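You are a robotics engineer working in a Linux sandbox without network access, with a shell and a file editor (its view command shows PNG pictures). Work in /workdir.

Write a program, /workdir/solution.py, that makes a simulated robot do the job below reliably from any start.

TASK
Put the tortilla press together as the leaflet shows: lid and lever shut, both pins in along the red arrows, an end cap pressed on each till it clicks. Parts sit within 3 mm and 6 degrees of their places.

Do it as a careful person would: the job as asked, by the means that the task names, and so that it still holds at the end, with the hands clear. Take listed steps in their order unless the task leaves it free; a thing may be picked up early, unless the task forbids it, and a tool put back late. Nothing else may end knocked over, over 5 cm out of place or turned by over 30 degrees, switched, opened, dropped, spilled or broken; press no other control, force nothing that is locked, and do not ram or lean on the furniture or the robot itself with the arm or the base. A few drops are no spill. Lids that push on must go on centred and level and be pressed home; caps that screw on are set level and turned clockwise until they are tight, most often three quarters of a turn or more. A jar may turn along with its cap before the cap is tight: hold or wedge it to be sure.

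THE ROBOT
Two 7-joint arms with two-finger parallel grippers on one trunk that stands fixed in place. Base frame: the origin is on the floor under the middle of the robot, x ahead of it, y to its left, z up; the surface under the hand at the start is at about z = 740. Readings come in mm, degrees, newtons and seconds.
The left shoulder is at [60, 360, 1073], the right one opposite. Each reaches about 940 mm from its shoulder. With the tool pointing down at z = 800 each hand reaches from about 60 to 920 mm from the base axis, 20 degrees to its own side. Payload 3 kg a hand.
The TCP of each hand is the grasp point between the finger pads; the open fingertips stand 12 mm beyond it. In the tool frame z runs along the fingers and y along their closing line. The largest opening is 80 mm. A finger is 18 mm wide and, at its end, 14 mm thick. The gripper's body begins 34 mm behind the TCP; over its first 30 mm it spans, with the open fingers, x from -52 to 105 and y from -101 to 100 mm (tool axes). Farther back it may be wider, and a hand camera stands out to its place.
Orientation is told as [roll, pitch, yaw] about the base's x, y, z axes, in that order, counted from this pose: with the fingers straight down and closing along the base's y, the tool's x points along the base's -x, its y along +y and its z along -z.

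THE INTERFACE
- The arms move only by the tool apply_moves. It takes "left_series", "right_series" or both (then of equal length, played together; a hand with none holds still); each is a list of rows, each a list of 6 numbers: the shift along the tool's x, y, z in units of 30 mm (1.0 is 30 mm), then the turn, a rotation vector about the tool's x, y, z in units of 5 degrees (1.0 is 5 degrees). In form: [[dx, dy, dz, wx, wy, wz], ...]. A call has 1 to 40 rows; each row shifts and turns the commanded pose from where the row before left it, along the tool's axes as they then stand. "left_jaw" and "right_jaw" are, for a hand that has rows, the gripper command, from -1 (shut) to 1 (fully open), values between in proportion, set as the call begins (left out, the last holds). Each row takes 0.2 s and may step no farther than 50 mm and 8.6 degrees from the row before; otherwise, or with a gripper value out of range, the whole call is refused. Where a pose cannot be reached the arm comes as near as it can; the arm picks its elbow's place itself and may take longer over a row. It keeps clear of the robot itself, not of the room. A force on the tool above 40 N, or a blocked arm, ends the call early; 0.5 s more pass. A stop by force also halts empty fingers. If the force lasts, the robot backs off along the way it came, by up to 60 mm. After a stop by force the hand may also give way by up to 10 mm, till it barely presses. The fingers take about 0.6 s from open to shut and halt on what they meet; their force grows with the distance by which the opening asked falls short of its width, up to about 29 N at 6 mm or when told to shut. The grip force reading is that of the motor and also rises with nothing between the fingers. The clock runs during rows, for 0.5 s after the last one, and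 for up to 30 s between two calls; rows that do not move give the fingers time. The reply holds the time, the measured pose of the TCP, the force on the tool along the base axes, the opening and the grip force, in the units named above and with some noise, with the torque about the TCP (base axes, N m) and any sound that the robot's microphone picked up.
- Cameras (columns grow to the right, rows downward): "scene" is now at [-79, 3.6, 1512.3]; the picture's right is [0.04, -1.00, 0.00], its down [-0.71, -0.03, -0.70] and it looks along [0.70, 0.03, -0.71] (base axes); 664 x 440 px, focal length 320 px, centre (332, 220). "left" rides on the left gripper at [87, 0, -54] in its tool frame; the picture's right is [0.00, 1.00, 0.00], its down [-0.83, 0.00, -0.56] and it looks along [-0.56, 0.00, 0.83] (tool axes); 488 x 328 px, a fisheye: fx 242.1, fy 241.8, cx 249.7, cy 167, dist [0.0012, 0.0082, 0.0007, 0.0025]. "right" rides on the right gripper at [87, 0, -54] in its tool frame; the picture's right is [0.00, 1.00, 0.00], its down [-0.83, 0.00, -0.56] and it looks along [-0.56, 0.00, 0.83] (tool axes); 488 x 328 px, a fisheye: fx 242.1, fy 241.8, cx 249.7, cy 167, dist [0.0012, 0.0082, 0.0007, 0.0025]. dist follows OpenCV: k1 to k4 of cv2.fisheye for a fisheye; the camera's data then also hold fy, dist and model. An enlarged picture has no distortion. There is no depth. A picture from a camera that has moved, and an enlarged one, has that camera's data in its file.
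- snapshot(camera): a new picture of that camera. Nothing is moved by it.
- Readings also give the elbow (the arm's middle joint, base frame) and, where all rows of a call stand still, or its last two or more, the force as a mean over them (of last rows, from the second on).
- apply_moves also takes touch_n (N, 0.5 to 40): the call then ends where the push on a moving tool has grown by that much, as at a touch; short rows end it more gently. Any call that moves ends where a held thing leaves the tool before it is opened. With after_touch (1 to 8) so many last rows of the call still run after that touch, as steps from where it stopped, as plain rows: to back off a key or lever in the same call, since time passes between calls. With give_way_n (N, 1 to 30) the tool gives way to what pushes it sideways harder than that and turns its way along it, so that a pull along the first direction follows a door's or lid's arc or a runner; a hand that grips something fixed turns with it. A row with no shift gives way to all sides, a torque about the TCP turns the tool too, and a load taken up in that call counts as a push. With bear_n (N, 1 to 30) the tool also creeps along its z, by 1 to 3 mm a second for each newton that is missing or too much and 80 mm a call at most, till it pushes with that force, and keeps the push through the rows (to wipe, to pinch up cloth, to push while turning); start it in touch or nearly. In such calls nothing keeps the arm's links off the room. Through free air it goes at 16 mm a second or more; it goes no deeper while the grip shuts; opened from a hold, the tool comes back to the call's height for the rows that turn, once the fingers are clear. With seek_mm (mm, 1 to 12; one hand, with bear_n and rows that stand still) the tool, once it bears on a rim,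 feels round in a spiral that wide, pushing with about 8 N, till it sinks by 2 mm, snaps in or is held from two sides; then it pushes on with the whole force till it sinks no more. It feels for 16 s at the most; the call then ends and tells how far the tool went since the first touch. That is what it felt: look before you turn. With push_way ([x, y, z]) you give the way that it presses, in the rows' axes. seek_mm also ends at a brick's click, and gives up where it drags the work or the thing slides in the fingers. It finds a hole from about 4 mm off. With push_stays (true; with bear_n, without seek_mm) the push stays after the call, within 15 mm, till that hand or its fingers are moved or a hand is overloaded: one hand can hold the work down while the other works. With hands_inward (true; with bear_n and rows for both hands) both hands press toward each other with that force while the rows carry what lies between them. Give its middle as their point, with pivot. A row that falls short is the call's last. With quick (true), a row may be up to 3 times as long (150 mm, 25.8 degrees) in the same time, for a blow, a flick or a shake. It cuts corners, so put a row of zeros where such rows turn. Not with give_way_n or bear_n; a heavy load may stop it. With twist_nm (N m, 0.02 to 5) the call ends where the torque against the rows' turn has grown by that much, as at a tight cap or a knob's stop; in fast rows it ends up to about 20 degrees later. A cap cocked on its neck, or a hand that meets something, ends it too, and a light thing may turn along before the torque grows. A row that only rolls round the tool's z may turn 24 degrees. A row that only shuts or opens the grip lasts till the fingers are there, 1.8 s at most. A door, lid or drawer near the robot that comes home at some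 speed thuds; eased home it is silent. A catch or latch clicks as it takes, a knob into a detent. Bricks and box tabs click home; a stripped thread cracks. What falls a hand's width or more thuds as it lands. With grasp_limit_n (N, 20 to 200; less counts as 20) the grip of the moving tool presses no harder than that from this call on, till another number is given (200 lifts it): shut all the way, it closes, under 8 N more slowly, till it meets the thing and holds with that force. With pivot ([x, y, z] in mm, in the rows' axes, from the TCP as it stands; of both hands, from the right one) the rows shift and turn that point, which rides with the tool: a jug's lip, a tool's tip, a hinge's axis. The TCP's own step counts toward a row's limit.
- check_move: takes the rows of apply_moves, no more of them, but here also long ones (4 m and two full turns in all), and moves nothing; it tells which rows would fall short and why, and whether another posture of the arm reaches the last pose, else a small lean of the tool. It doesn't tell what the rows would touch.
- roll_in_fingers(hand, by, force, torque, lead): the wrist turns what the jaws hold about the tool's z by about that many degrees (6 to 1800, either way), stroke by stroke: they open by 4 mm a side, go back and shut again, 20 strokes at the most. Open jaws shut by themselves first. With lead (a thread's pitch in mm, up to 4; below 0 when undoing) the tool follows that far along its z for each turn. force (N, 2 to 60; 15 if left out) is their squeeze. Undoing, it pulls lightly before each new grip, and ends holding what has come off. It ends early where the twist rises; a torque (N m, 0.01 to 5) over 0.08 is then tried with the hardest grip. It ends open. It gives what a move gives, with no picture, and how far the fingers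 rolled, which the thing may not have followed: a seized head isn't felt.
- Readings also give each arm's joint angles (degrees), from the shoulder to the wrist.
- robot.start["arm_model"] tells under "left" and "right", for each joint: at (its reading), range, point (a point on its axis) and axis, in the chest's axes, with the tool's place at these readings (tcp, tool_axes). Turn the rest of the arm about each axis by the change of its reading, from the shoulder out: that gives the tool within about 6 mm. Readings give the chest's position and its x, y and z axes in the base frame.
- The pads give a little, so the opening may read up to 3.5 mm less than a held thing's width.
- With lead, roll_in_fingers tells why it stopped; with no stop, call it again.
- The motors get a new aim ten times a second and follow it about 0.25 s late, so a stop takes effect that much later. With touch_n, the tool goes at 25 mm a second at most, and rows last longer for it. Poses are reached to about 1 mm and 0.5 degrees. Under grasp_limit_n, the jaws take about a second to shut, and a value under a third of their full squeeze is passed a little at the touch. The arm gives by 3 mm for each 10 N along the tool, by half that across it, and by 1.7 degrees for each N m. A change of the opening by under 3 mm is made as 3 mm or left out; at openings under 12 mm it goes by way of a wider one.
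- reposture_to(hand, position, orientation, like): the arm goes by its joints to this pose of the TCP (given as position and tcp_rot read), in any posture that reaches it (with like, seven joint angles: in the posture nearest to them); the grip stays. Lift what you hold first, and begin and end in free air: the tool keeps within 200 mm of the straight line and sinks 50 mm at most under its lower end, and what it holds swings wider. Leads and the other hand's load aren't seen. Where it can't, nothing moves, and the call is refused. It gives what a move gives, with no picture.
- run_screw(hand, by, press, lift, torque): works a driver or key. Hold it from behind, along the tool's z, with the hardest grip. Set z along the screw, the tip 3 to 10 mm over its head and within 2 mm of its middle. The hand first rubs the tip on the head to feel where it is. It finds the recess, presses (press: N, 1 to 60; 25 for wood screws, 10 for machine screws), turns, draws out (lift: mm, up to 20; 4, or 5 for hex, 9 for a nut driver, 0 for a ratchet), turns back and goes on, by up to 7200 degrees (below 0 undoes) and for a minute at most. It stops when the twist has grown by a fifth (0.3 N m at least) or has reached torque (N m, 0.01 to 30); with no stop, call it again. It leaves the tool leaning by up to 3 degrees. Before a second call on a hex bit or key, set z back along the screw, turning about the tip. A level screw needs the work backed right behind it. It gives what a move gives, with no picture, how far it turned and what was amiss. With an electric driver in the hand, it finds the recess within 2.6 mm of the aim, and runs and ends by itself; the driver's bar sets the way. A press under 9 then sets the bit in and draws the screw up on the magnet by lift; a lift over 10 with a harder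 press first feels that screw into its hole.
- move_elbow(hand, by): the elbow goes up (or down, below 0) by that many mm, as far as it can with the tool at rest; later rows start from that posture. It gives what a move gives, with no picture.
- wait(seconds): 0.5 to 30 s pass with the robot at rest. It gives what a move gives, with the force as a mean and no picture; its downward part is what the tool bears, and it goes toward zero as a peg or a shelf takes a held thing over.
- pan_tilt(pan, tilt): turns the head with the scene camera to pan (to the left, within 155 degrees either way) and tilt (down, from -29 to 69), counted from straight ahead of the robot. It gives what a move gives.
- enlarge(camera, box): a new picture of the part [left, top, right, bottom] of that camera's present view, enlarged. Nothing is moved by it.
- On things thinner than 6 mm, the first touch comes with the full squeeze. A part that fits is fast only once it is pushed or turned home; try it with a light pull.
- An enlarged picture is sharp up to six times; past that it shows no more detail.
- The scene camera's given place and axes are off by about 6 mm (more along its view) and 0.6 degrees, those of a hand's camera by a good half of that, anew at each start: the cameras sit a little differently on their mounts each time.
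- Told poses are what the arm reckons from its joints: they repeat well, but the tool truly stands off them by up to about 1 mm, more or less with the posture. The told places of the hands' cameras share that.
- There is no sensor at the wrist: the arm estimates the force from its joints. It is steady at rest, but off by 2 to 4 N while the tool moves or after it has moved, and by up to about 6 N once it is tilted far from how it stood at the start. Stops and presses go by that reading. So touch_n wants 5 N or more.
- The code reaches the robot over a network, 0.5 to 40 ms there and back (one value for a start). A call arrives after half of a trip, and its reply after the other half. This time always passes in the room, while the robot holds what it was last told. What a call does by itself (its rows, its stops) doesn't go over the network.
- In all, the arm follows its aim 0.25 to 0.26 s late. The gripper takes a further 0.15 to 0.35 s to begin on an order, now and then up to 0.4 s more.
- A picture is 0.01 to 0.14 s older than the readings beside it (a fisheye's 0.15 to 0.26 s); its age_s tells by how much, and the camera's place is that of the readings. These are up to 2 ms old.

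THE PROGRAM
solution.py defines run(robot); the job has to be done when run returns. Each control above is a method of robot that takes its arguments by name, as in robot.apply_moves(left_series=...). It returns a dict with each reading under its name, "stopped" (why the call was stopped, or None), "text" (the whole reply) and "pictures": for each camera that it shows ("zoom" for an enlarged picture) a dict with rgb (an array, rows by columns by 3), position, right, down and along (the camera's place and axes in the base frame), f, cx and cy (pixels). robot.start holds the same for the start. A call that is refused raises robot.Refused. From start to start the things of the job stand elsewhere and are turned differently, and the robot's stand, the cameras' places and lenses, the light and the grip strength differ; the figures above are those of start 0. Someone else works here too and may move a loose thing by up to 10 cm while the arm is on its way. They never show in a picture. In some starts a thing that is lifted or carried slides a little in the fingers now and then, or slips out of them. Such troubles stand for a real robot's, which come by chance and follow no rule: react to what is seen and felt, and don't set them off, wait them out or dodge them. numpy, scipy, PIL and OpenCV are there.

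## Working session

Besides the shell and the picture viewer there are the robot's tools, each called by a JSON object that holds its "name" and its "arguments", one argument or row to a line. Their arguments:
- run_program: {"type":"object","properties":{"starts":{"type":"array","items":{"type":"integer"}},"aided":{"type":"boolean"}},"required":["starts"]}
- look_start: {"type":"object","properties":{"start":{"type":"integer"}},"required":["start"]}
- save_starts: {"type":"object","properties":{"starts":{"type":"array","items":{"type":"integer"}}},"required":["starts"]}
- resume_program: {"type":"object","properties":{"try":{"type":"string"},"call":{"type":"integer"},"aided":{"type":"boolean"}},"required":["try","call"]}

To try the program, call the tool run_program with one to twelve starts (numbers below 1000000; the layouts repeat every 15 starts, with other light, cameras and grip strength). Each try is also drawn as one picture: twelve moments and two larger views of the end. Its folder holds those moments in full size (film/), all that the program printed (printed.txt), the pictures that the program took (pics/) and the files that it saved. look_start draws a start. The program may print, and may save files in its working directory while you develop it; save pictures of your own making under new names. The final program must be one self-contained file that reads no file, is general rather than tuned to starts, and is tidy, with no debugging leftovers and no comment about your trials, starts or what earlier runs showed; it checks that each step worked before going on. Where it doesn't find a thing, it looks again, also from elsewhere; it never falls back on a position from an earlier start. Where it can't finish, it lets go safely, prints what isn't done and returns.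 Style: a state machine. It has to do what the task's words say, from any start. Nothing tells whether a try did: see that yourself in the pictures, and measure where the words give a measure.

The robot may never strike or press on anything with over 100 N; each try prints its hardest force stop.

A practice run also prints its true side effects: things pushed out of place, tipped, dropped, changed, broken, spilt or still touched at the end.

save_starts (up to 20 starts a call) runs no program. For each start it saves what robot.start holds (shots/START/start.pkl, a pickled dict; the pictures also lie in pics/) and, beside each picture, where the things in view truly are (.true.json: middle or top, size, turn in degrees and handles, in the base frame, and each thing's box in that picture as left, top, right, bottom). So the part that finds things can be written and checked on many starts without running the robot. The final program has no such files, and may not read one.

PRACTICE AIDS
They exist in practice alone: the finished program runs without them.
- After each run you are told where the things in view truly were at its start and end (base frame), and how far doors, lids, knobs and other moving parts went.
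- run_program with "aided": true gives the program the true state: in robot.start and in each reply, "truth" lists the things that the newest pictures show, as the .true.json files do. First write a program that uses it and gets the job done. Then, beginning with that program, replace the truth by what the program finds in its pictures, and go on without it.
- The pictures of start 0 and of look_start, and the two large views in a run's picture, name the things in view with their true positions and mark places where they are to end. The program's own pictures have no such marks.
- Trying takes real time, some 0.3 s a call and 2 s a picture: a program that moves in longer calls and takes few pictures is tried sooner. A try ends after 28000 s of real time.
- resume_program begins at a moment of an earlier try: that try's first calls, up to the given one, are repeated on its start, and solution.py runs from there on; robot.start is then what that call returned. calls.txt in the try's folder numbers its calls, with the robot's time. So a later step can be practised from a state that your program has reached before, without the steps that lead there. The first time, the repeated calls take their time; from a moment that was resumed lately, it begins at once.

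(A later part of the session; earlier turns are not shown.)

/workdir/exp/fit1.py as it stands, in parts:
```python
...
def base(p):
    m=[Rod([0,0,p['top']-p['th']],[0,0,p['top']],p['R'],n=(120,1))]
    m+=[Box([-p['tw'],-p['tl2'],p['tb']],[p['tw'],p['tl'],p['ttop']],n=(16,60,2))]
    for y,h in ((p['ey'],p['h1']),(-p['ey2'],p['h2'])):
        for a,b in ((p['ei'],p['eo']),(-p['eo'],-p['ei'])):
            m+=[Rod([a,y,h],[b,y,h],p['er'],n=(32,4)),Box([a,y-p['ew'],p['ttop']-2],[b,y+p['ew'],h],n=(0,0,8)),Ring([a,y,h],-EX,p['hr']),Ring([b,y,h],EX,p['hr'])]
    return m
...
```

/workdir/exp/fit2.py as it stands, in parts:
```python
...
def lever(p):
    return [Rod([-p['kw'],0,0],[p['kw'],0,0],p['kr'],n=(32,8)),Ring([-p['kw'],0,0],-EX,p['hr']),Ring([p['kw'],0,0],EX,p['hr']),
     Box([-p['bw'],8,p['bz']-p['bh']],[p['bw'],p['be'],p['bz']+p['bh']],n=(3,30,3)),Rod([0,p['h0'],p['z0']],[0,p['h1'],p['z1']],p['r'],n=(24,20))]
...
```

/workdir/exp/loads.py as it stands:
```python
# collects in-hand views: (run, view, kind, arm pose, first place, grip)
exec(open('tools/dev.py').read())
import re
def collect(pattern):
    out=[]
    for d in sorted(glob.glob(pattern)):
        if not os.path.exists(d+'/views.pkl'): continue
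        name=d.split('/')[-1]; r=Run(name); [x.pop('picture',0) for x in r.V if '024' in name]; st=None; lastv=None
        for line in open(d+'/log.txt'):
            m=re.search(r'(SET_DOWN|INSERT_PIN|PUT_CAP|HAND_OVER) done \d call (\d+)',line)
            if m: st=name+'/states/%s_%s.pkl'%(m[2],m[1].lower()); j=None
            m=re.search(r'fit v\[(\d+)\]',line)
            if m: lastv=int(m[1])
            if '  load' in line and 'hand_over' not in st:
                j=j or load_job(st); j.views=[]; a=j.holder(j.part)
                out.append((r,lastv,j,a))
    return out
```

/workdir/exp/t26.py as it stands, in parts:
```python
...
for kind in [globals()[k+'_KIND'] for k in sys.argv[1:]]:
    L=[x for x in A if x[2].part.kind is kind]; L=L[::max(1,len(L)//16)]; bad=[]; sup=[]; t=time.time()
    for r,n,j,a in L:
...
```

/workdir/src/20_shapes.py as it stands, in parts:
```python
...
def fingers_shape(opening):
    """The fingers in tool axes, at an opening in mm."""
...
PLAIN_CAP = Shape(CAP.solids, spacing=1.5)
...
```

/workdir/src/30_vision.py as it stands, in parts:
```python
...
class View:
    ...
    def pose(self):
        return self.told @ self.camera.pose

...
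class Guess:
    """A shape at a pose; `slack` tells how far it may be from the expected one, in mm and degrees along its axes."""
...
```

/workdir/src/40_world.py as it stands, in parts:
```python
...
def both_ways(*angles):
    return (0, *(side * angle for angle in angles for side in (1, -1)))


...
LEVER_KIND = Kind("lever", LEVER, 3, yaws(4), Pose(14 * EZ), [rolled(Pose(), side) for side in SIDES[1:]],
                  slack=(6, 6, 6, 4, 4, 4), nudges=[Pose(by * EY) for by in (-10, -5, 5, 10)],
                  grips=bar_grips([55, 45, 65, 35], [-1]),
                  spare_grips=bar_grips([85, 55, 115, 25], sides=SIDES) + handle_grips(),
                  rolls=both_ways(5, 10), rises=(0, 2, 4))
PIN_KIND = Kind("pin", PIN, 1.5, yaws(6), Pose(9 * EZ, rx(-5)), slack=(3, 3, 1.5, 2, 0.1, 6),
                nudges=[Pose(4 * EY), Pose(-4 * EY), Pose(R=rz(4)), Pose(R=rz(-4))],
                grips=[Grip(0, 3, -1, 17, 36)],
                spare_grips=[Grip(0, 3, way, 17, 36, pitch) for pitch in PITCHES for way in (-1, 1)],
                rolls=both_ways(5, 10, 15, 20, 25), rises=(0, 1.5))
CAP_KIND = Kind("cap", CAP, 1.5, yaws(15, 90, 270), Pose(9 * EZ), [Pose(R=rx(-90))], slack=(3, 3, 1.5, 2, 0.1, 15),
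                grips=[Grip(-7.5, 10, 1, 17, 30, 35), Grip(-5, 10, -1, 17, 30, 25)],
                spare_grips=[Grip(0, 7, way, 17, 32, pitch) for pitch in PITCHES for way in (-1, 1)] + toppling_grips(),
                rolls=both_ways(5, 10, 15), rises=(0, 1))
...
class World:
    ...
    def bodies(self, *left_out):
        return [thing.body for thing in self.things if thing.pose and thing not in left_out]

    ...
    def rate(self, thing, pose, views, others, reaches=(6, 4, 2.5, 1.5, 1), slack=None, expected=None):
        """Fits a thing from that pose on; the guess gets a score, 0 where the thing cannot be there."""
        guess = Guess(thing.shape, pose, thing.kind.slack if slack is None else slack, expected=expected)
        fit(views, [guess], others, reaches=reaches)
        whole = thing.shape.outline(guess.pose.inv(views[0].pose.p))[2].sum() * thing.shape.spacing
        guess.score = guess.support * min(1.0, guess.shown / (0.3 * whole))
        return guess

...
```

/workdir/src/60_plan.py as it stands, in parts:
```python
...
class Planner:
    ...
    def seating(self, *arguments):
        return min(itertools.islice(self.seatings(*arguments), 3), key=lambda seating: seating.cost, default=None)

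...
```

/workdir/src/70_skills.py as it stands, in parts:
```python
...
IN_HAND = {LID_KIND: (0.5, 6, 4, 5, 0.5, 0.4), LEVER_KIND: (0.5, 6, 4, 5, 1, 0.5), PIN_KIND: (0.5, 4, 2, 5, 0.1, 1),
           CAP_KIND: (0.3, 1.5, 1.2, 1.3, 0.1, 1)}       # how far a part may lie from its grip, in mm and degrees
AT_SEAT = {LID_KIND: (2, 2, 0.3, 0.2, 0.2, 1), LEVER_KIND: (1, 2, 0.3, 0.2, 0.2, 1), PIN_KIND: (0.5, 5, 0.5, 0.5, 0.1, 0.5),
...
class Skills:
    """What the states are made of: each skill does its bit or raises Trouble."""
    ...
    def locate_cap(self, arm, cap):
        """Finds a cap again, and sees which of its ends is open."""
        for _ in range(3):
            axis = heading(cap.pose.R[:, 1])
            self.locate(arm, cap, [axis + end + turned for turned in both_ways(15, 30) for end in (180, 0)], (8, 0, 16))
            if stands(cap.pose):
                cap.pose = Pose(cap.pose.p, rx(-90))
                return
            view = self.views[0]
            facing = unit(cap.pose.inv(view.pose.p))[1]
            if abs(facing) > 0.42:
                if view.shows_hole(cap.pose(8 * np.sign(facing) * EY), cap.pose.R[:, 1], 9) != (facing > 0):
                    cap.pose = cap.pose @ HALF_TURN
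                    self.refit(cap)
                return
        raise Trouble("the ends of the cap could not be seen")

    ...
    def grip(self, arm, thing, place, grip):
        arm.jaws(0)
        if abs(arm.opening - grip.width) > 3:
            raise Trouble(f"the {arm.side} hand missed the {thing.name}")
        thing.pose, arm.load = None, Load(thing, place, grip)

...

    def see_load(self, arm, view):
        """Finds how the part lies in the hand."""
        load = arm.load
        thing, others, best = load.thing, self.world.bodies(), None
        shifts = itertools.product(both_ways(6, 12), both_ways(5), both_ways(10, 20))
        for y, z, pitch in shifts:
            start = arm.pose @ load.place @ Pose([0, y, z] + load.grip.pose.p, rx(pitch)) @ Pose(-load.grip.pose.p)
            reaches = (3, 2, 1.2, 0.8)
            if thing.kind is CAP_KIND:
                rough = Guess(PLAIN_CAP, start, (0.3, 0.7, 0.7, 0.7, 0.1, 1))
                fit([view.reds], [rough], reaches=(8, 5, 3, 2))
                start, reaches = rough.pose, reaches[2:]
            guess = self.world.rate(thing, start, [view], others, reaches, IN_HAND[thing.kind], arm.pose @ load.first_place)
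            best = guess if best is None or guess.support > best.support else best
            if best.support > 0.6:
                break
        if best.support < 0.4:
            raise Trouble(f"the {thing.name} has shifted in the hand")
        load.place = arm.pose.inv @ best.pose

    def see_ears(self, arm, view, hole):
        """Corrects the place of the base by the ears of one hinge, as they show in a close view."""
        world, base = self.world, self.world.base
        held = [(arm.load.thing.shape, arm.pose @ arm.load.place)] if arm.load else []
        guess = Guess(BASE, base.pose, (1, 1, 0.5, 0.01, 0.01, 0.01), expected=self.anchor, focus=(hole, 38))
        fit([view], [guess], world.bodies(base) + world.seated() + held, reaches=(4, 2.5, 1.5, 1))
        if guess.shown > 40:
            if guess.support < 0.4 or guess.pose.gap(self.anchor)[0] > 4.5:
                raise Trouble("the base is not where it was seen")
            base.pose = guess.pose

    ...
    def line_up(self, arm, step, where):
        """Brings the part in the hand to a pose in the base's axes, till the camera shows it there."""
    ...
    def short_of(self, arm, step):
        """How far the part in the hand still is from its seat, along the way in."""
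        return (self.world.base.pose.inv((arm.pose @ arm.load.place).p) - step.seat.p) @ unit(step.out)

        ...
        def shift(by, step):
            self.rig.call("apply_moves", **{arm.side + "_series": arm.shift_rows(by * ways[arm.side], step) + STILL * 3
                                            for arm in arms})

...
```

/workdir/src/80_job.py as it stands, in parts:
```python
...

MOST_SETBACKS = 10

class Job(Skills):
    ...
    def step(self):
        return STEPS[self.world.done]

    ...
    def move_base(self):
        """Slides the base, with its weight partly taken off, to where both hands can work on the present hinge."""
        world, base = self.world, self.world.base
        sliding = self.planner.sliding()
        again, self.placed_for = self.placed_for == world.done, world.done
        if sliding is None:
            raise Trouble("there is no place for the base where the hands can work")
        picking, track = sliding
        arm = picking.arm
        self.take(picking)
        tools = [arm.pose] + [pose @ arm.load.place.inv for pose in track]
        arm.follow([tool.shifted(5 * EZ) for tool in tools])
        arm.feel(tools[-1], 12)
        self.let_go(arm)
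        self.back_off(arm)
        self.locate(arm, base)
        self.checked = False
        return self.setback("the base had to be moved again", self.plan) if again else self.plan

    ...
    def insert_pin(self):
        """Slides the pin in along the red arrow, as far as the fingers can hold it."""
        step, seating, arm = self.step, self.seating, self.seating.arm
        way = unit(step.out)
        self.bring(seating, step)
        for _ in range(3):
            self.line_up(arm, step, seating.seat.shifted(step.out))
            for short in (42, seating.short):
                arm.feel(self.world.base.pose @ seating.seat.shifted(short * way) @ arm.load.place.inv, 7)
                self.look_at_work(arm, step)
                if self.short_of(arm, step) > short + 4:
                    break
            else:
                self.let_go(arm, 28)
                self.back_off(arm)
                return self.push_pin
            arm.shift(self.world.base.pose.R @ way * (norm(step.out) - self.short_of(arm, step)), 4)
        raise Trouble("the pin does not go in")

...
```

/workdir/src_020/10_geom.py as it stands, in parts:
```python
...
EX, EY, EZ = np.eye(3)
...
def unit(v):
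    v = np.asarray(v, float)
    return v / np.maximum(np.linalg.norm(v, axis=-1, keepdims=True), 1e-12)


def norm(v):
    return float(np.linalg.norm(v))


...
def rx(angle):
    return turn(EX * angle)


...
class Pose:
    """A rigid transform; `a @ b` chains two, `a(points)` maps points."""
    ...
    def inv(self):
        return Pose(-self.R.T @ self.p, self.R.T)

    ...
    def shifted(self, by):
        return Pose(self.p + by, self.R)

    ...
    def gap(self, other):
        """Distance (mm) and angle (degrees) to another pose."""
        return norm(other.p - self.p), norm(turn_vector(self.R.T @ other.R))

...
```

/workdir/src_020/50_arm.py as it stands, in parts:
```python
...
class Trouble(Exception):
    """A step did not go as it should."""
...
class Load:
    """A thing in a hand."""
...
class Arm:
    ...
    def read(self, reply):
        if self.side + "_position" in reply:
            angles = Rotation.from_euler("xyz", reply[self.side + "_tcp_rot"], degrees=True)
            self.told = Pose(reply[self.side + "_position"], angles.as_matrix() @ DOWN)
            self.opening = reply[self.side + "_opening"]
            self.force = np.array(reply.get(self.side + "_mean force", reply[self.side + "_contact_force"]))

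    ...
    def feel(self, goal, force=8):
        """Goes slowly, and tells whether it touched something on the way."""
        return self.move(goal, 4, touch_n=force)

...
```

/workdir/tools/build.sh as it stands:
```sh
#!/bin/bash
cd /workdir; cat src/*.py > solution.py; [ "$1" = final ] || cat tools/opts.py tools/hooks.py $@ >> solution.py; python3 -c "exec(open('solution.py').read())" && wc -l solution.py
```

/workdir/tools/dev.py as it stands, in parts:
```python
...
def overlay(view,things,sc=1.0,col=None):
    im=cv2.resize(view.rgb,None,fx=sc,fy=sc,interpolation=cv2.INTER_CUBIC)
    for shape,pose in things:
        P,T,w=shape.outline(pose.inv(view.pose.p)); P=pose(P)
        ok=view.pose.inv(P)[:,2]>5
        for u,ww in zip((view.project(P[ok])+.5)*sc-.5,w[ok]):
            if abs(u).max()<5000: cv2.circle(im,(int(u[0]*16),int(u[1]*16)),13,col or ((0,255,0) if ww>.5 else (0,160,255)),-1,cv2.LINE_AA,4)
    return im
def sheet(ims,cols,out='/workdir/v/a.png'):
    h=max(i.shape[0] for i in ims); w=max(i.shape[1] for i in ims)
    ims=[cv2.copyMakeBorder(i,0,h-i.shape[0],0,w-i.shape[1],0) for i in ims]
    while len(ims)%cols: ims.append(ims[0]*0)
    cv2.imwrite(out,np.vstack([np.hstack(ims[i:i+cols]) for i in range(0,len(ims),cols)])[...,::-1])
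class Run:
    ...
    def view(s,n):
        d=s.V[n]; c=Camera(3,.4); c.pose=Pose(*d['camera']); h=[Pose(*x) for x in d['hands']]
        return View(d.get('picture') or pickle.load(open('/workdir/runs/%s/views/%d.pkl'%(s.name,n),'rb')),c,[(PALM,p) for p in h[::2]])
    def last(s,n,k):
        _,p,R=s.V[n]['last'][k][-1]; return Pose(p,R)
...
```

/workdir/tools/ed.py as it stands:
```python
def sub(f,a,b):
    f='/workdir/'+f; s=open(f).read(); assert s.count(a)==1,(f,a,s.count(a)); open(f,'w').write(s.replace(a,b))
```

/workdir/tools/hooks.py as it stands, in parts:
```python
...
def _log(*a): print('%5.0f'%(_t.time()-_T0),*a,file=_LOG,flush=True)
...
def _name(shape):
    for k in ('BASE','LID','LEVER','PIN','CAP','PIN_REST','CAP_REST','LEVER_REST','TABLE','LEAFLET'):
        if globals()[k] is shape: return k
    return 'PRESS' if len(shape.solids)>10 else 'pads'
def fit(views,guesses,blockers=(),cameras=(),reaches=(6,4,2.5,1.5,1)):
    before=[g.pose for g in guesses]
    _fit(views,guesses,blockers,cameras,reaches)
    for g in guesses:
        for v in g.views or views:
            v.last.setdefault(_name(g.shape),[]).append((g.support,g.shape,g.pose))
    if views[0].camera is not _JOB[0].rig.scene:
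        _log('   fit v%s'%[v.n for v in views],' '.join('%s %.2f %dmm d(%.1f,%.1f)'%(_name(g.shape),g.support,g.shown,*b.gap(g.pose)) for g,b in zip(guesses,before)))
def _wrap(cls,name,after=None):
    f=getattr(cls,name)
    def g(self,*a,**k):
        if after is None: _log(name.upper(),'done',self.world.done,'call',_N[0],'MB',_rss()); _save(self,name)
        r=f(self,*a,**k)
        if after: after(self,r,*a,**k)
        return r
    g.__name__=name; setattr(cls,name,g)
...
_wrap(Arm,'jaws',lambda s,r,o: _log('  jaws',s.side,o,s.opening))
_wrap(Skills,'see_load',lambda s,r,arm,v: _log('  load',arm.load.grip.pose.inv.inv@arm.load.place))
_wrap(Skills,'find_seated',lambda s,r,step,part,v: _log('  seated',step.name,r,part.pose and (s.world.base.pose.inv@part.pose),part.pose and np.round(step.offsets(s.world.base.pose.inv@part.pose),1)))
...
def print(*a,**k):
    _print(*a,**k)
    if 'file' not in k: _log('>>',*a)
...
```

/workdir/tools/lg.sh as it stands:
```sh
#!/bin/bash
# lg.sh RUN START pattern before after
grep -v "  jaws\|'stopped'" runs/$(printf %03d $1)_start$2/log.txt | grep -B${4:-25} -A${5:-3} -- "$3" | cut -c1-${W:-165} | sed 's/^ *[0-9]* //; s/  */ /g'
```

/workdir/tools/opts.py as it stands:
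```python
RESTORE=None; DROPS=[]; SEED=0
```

```bash
cd /workdir && python3 - <<'E'
import sys,re; sys.path.insert(0,'tools')
from ed import sub
s=open('src/70_skills.py').read()
a=s.index('    def see_load('); b=s.index('    def see_ears(')
s=s[:a]+'''    def see_load(self, arm, view):
        """Finds how the part lies in the hand, where it may have slid."""
        load = arm.load
        thing, others, pivot = load.thing, self.world.bodies(), load.grip.pose.p
        for scale in (1, 2):
            if thing.kind is CAP_KIND:
                rough = Guess(PLAIN_CAP, arm.pose @ load.place, scale * np.array([0.3, 0.7, 0.7, 0.7, 0.1, 1]))
                fit([view.reds], [rough], reaches=(8 * scale, 5, 3, 2))
                starts, reaches = [rough.pose], (1.5, 1.2, 0.8)
            else:
                slides = itertools.product(both_ways(4, 8), both_ways(4), both_ways(5, 10))
                starts = [arm.pose @ load.place @ Pose([0, y, z] + pivot, rx(pitch)) @ Pose(-pivot)
                          for y, z, pitch in scale * np.array(list(slides))]
                reaches = (3, 2, 1.2, 0.8)
            best = max((self.world.rate(thing, start, [view], others, reaches, IN_HAND[thing.kind],
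                                        arm.pose @ load.first_place) for start in starts), key=lambda guess: guess.score)
            if best.score > (0.6 if scale == 1 else 0.45):
                load.place = arm.pose.inv @ best.pose
                return
        raise Trouble(f"the {thing.name} has shifted in the hand")

'''+s[b:]
open('src/70_skills.py','w').write(s)
sub('src/70_skills.py','CAP_KIND: (0.3, 1.5, 1.2, 1.3, 0.1, 1)}','CAP_KIND: (0.3, 2, 1.6, 1.5, 0.1, 1)}')
sub('src/80_job.py','''        if sliding is None:
            raise Trouble("there is no place for the base where the hands can work")
''','''        if sliding is None and again:
            raise Trouble("there is no place for the base where the hands can work")
        if sliding is None:
            return self.plan
''')
sub('src/80_job.py','''        self.line_up(arm, step, seating.seat.shifted(step.out))
        arm.feel(world.base.pose @ seating.seat @ arm.load.place.inv, 10)
        if self.short_of(arm, step) > 6:
            arm.shift(world.base.pose.R @ unit(step.out) * 14, 4)
            raise Trouble("the cap does not go onto the pin")
''','''        for rise in (0, 2.5, -2.5):
            seat = seating.seat.shifted(rise * EZ)
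            self.line_up(arm, step, seat.shifted(step.out))
            arm.feel(world.base.pose @ seat @ arm.load.place.inv, 10)
            if self.short_of(arm, step) < 6:
                break
            arm.shift(world.base.pose.R @ unit(step.out) * (norm(step.out) - self.short_of(arm, step)), 4)
        else:
            raise Trouble("the cap does not go onto the pin")
''')
sub('src/80_job.py','''        for _ in range(3):
            self.line_up(arm, step, seating.seat.shifted(step.out))
            for short in (42, seating.short):
                arm.feel(self.world.base.pose @ seating.seat.shifted(short * way) @ arm.load.place.inv, 7)
''','''        for rise in (0, 0, 1.5, -1.5):
            seat = seating.seat.shifted(rise * EZ)
            self.line_up(arm, step, seat.shifted(step.out))
            for short in (42, seating.short):
                arm.feel(self.world.base.pose @ seat.shifted(short * way) @ arm.load.place.inv, 7)
''')
sub('tools/hooks.py',"    if views[0].camera is not _JOB[0].rig.scene:\n","    if views[0].camera is not _JOB[0].rig.scene and not _QUIET:\n")
sub('tools/hooks.py',"_wrap(Skills,'see_load',lambda s,r,arm,v: _log('  load',arm.load.grip.pose.inv.inv@arm.load.place))","""_QUIET=[]; _see_load=Skills.see_load
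def _sl(self,arm,v):
    _QUIET.append(1)
    try: _see_load(self,arm,v)
    finally:
        _QUIET.pop(); l=v.last[_name(arm.load.thing.shape)]; l.sort(key=lambda x:x[0]); del l[:-1]
        _log('   fit v[%d] %s %.2f'%(v.n,arm.load.thing.name.upper(),l[-1][0]))
    _log('  load',arm.load.grip.pose@arm.load.place)
Skills.see_load=_sl""")
E
export OMP_NUM_THREADS=1 OPENBLAS_NUM_THREADS=1; sed -i 's/len(L)\/\/16/len(L)\/\/9/' exp/t26.py; (timeout 500 python3 -u exp/t26.py CAP PIN > /tmp/a.txt &  timeout 500 python3 -u exp/t26.py LID LEVER > /tmp/b.txt; wait); cat /tmp/a.txt; tail -n +2 /tmp/b.txt; grep -h "touch" runs/02[34]*/log.txt | grep -v stopped | awk '{print $3}' | sort | uniq -c; for f in runs/024*/log.txt; do awk '/ done /{s=$2} /feel.*touch/{print s}' $f; done | sort | uniq -c
```

```text
[(3, 0, 0), (-3, 0, 0), (6, 0, 0), (-6, 0, 0), (0, 3, 0), (0, -3, 0), (0, -6, 0), (0, 0, 5), (0, 0, -5), (0, 0, 10), (0, 0, -10), (4, -4, -8), (-4, 4, 8)]
cap 10 support [0.79 0.79 0.84] 0.02s
  >1.5 [0.  0.  0.  0.  0.  0.  0.6 0.  0.  0.  0.4 0.8 0. ]
  >3   [0.  0.  0.  0.  0.  0.  0.  0.  0.  0.  0.1 0.4 0. ] lost 0.0
pin 10 support [0.68 0.74 0.78] 0.87s
  >1.5 [0.2 0.1 0.2 0.1 0.1 0.2 0.2 0.1 0.3 0.1 0.4 0.4 0.1]
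  >3   [0.2 0.1 0.2 0.1 0.1 0.2 0.2 0.1 0.3 0.1 0.4 0.4 0.1] lost 0.0
lid 10 support [0.69 0.73 0.8 ] 1.29s
  >1.5 [0. 0. 0. 0. 0. 0. 0. 0. 0. 0. 0. 0. 0.]
  >3   [0. 0. 0. 0. 0. 0. 0. 0. 0. 0. 0. 0. 0.] lost 0.0
lever 10 support [0.69 0.72 0.75] 1.01s
  >1.5 [0.1 0.1 0.1 0.1 0.  0.1 0.1 0.2 0.  0.2 0.  0.  0.2]
  >3   [0.1 0.1 0.1 0.1 0.  0.1 0.1 0.1 0.  0.1 0.  0.  0.1] lost 0.0
     32 left
      7 right
      3 MOVE_BASE
      1 PUT_ASIDE
      5 PUT_CAP
     16 SET_DOWN
```

```bash
cd /workdir && cat > exp/t28.py <<'E'
exec(open('exp/loads.py').read())
import sys
A=collect('runs/024_start*'); np.set_printoptions(precision=1,suppress=True,linewidth=170)
class FA: pass
for kind in [globals()[k+'_KIND'] for k in sys.argv[1:]]:
    L=[x for x in A if x[2].part.kind is kind]; L=L[::max(1,len(L)//25)]; ims=[]
    for r,n,j,a in L:
        v=r.view(n); f=FA(); f.pose=v.hands[0][1]; v.hands.append((fingers_shape(a.load.grip.width),f.pose)); g=a.load.grip
        true=f.pose.inv@r.last(n,kind.name.upper())
        key={PIN_KIND:[0,67,0],LEVER_KIND:[0,0,0]}[kind]; o=[]
        for y,z,p in [(0,0,0),(3,0,0),(-6,0,0),(0,0,5),(0,0,-10)]:
            f.load=Load(j.part,true@Pose([0,y,z]+g.pose.p,rx(p))@Pose(-g.pose.p),g)
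            j.see_load(f,v); e=true.inv(f.load.place(key))-key
            if norm(e)>2:
                o.append(((y,z,p),e.round().tolist()))
                if len(o)==1 and len(ims)<4: ims+=[overlay(v,[(kind.shape,f.pose@true)],.9),overlay(v,[(kind.shape,f.pose@f.load.place)],.9)]
        if o: print(kind.name,r.name[-2:],n,o)
    if ims: sheet(ims,4,'/workdir/v/%s.png'%kind.name)
E
export OMP_NUM_THREADS=1 OPENBLAS_NUM_THREADS=1; (timeout 500 python3 -u exp/t28.py PIN > /tmp/a.txt &  timeout 500 python3 -u exp/t28.py LEVER > /tmp/b.txt; wait); cat /tmp/a.txt /tmp/b.txt; python3 -c "
import cv2,numpy as np
cv2.imwrite('v/a.png',np.vstack([cv2.imread('v/pin.png'),cv2.imread('v/lever.png')]))"
```

```text
pin 31 66 [((0, 0, -10), [0.0, -5.0, -32.0])]
pin 39 61 [((0, 0, -10), [0.0, -5.0, -35.0])]
pin 41 37 [((0, 0, -10), [-1.0, -2.0, -11.0])]
lever 40 53 [((0, 0, 0), [1.0, 2.0, -3.0]), ((3, 0, 0), [1.0, 2.0, -3.0]), ((-6, 0, 0), [1.0, 1.0, -3.0]), ((0, 0, 5), [1.0, 2.0, -3.0])]
lever 40 54 [((0, 0, -10), [0.0, -1.0, 2.0])]
lever 40 55 [((0, 0, 0), [1.0, 3.0, -4.0]), ((3, 0, 0), [1.0, 1.0, -2.0]), ((-6, 0, 0), [1.0, 1.0, -2.0]), ((0, 0, 5), [1.0, 1.0, -2.0])]
```

View /workdir/v/a.png

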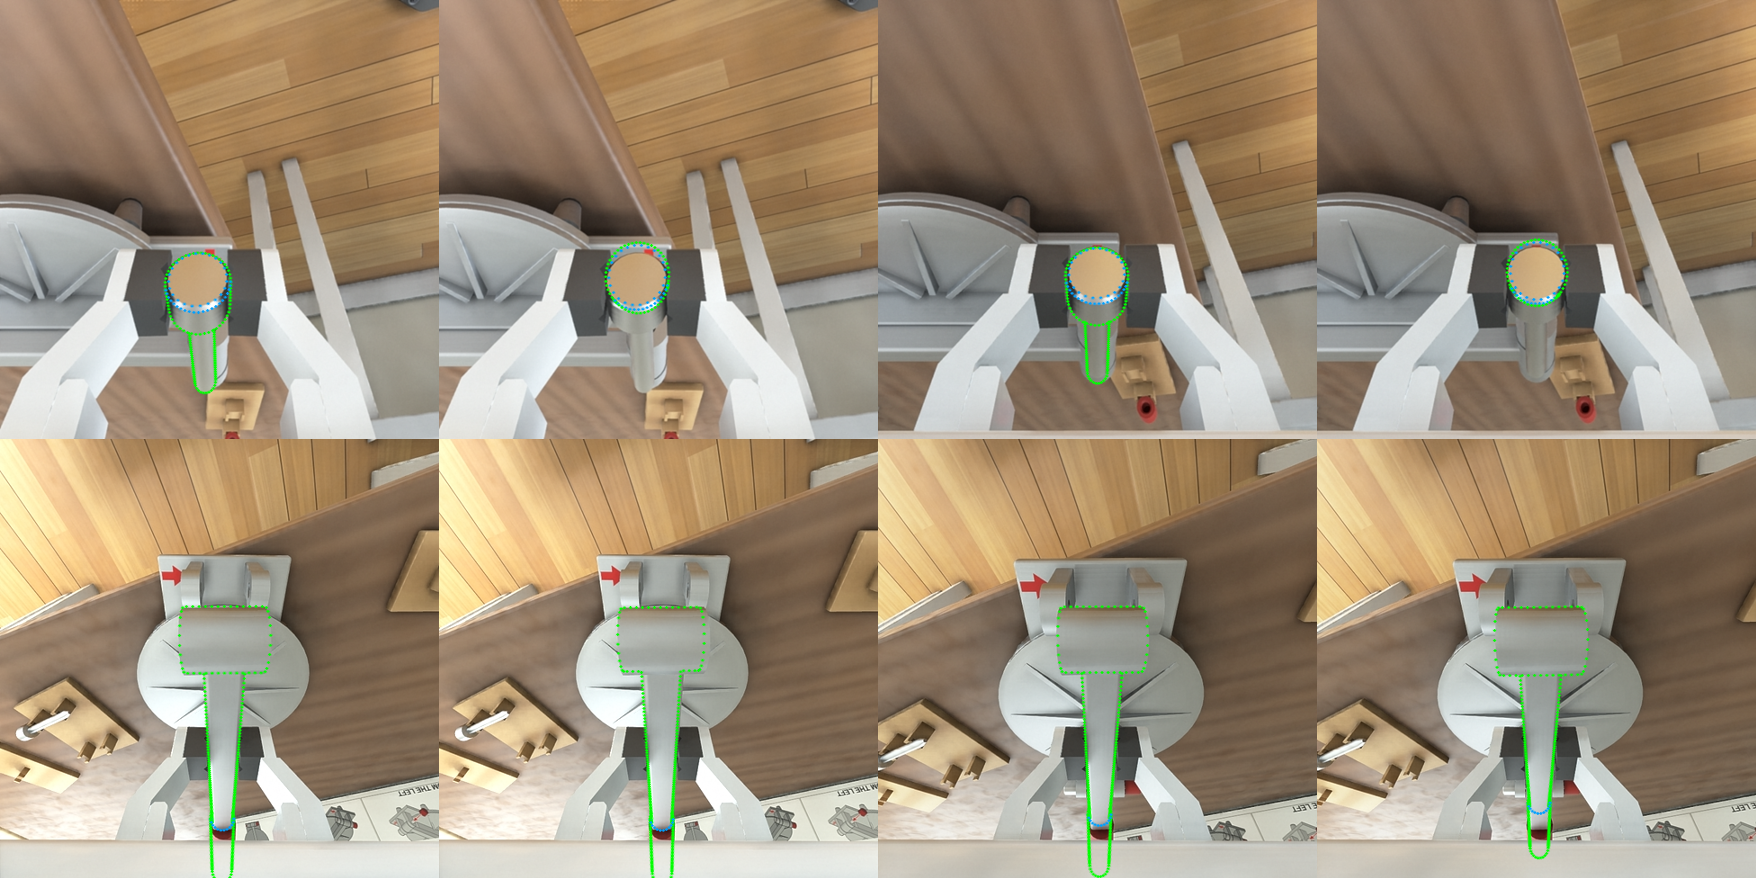

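```bash
cd /workdir && python3 - <<'E'
import sys,re; sys.path.insert(0,'tools')
from ed import sub
s=open('src/70_skills.py').read()
a=s.index('    def see_load('); b=s.index('    def see_ears(')
s=s[:a]+'''    def see_load(self, arm, view):
        """Finds how the part lies in the hand, where it may have slid."""
        load = arm.load
        thing, others, pivot, last = load.thing, self.world.bodies(), load.grip.pose.p, arm.pose @ load.place
        for scale, enough in ((1, 0.58), (2, 0.42)):
            if thing.kind is CAP_KIND:
                rough = Guess(PLAIN_CAP, last, scale * np.array([0.3, 0.7, 0.7, 0.7, 0.1, 1]))
                fit([view.reds], [rough], reaches=(8 * scale, 5, 3, 2))
                starts, reaches = [rough.pose], (1.5, 1.2, 0.8)
            else:
                slides = scale * np.array(list(itertools.product(both_ways(4, 8), both_ways(4), both_ways(5, 10))))
                starts = [last @ Pose([0, y, z] + pivot, rx(pitch)) @ Pose(-pivot) for y, z, pitch in slides]
                reaches = (3, 2, 1.2, 0.8)
            guesses = [self.world.rate(thing, start, [view], others, reaches, IN_HAND[thing.kind],
                                       arm.pose @ load.first_place) for start in starts]
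            whole = 0.9 * guesses[0].shown + 1
            best = max(guesses, key=lambda guess: guess.score * min(1, guess.shown / whole)
                       - 0.003 * sum(guess.pose.gap(last)))
            if best.score > enough:
                load.place = arm.pose.inv @ best.pose
                return
        raise Trouble(f"the {thing.name} has shifted in the hand")

'''+s[b:]
open('src/70_skills.py','w').write(s)
sub('tools/hooks.py',"l.sort(key=lambda x:x[0]); del","l.sort(key=lambda x:-sum(x[2].gap(arm.pose@arm.load.place))); del")
E
export OMP_NUM_THREADS=1 OPENBLAS_NUM_THREADS=1; (timeout 500 python3 -u exp/t28.py PIN > /tmp/a.txt &  timeout 500 python3 -u exp/t28.py LEVER > /tmp/b.txt; wait); cat /tmp/a.txt /tmp/b.txt
```

```text
pin 40 32 [((0, 0, -10), [1.0, -1.0, -8.0])]
lever 32 53 [((0, 0, -10), [-0.0, -2.0, 5.0])]
lever 32 54 [((0, 0, 5), [1.0, 3.0, -4.0]), ((0, 0, -10), [-0.0, -2.0, 7.0])]
lever 35 61 [((0, 0, 5), [1.0, 2.0, -3.0])]
lever 40 53 [((0, 0, 5), [1.0, 2.0, -3.0])]
lever 40 54 [((0, 0, 5), [1.0, 1.0, -2.0]), ((0, 0, -10), [0.0, -1.0, 2.0])]
lever 40 55 [((0, 0, 5), [1.0, 1.0, -2.0])]
```

```bash
cd /workdir && for r in "23 30" "24 34" "24 35" "24 37"; do W=140 tools/lg.sh $r "slipped" 4 2 | grep -v "fit v"; done; grep -h "at lid\|at lever" runs/023_start30/log.txt runs/024_start3[457]/log.txt | cut -c8-70 | awk '{k=substr($3,2,2) substr($4,1,2)} k!=p{print} {p=k}'
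```

```text
 feel left (767.1, 338.1, 787.6 | -179.8, -0.2, -120.5) e [ 0.1 -0.3 -0.7] F [-0.64 -0.34 0.29]
 feel left (767.1, 338.0, 767.6 | -179.8, -0.2, -120.5) e [-0.3 0.3 -0.1] F [0.46 0.23 1.12]
 feel left (767.1, 337.5, 792.5 | -179.7, -0.5, -120.2) e [-0.4 0.6 -0.3] F [-0.25 -0.48 -3.95]
SET_DOWN done 0 call 136
>> Setback: the lid slipped out of the left hand.
RECOVER done 0 call 137
 feel left (766.7, 337.8, 891.4 | -179.6, -0.1, -120.2) e [-0.2 0.5 -0.6] F [-0.84 0.18 0.36]
--
 feel right (564.9, -293.4, 776.9 | 178.2, -1.1, 114.4) e [-0.1 0.5 -0.2] F [ 0.37 -0.61 -0.19]
 feel right (565.3, -292.8, 756.9 | 178.2, -1.1, 114.4) touch e [ 0.2 -0.9 2. ] F [ 0.5 0.3 -0.4]
 feel right (567.3, -290.1, 784.1 | 178.2, -1.1, 115.0) e [-3.1 -0.4 -7.2] F [ 0.78 -0.68 -2.08]
SET_DOWN done 3 call 366
>> Setback: the lever slipped out of the right hand.
RECOVER done 3 call 367
 feel right (566.1, -279.9, 862.2 | 179.1, -1.0, 116.4) e [ 0. 0.7 -0.8] F [ 1.02 -0.26 -0.72]
 feel right (593.4, -279.8, 780.5 | 177.0, 9.1, 152.0) e [-0.2 -0.5 0.8] F [-0.7 0.85 -0.94]
 feel right (596.7, -280.3, 760.8 | 177.0, 9.1, 152.0) e [ 0.5 -0.4 -0.1] F [-0.34 1.01 -2.14]
 feel right (596.6, -280.6, 786.6 | 176.9, 9.2, 151.9) e [ 0.3 -0.3 -0.7] F [ 0.62 -0.49 -3.24]
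SET_DOWN done 3 call 312 MB 184
>> Setback: the lever slipped out of the right hand.
RECOVER done 3 call 313 MB 184
 feel right (598.8, -183.3, 878.0 | 177.9, 9.6, 153.8) e [-0.7 -0.2 0.1] F [1.12 0.2 0.4 ]
 at lid (797.4, 272.6, 740.7 | 0.2, -0.2, 50.0) truth-est [ 0.7 0.1 -0.8]
 feel left (766.7, 298.1, 787.8 | 179.8, -0.2, 140.0) e [-0. -0.3 -0.2] F [-0.24 1.02 2.9 ]
 feel left (766.7, 298.2, 767.8 | 179.8, -0.2, 140.0) e [-0.3 0.4 -0.2] F [-0.12 1.18 2.5 ]
>> Setback: the lid slipped out of the left hand.
RECOVER done 0 call 107 MB 196
 feel left (767.2, 297.9, 843.0 | 179.9, 0.1, 139.7) e [ 0. -0.1 0. ] F [-0.06 0.81 0.16]
 at lever (612.9, -448.7, 751.0 | -0.9, -0.3, 26.5) truth-est [ 1.1 0.6 -0.4]
 feel right (588.0, -399.2, 777.1 | -179.7, -0.9, -63.5) e [ 0.3 0.5 -0.1] F [-0.7 0.45 0.34]
 feel right (588.3, -399.4, 757.1 | -179.7, -0.9, -63.5) e [-0.4 0. -0.3] F [-0.21 0.81 2.06]
>> Setback: the lever slipped out of the right hand.
RECOVER done 3 call 420 MB 198
 feel right (588.7, -399.5, 830.2 | -179.8, -1.0, -63.7) e [ 0. -0.2 -0.6] F [-0.64 0.76 -0.24]
 at lid (760.7, 367.2, 739.8 | -0.3, 0.2, -138.8) truth-est [ 0
 at lid (787.2, 372.5, 740.0 | 0.2, -0.1, 149.3) truth-est [ 1.
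 at lid (784.8, 369.3, 740.0 | 0.3, -0.1, 146.4) truth-est [ 0.
 at lever (538.7, -232.9, 750.7 | -1.2, 3.4, -155.9) truth-est 
 at lever (552.7, -215.8, 757.7 | -24.1, -83.1, -135.5) truth-e
 at lever (476.2, 2.2, 924.7 | 0.0, -46.4, -89.8) truth-est [1.
 at lid (733.5, 305.9, 739.9 | 0.0, 0.3, -174.6) truth-est [-0.
 at lever (565.3, -263.9, 750.8 | -1.1, 3.9, -117.5) truth-est 
 at lever (617.1, -132.5, 754.5 | 0.8, 4.6, -139.5) truth-est [
 at lid (797.3, 272.4, 740.3 | 0.1, -0.3, 50.0) truth-est [ 0.9
 at lever (846.5, -279.9, 757.4 | -4.7, -4.4, 9.9) truth-est [0
 at lid (773.2, 375.1, 740.9 | -0.4, -0.0, -63.5) truth-est [ 0
 at lever (613.2, -448.6, 750.3 | -1.2, -2.9, 26.7) truth-est [
```

```bash
cd /workdir && echo "RESTORE=None; DROPS=['lid','lever']; SEED=0" > tools/opts.py && sed -i 's/^MOST_SETBACKS = 10/MOST_SETBACKS = 12/' src/80_job.py && tools/build.sh && rm -rf runs/023*/states runs/023*/views.pkl
```

```text
2170 solution.py
```

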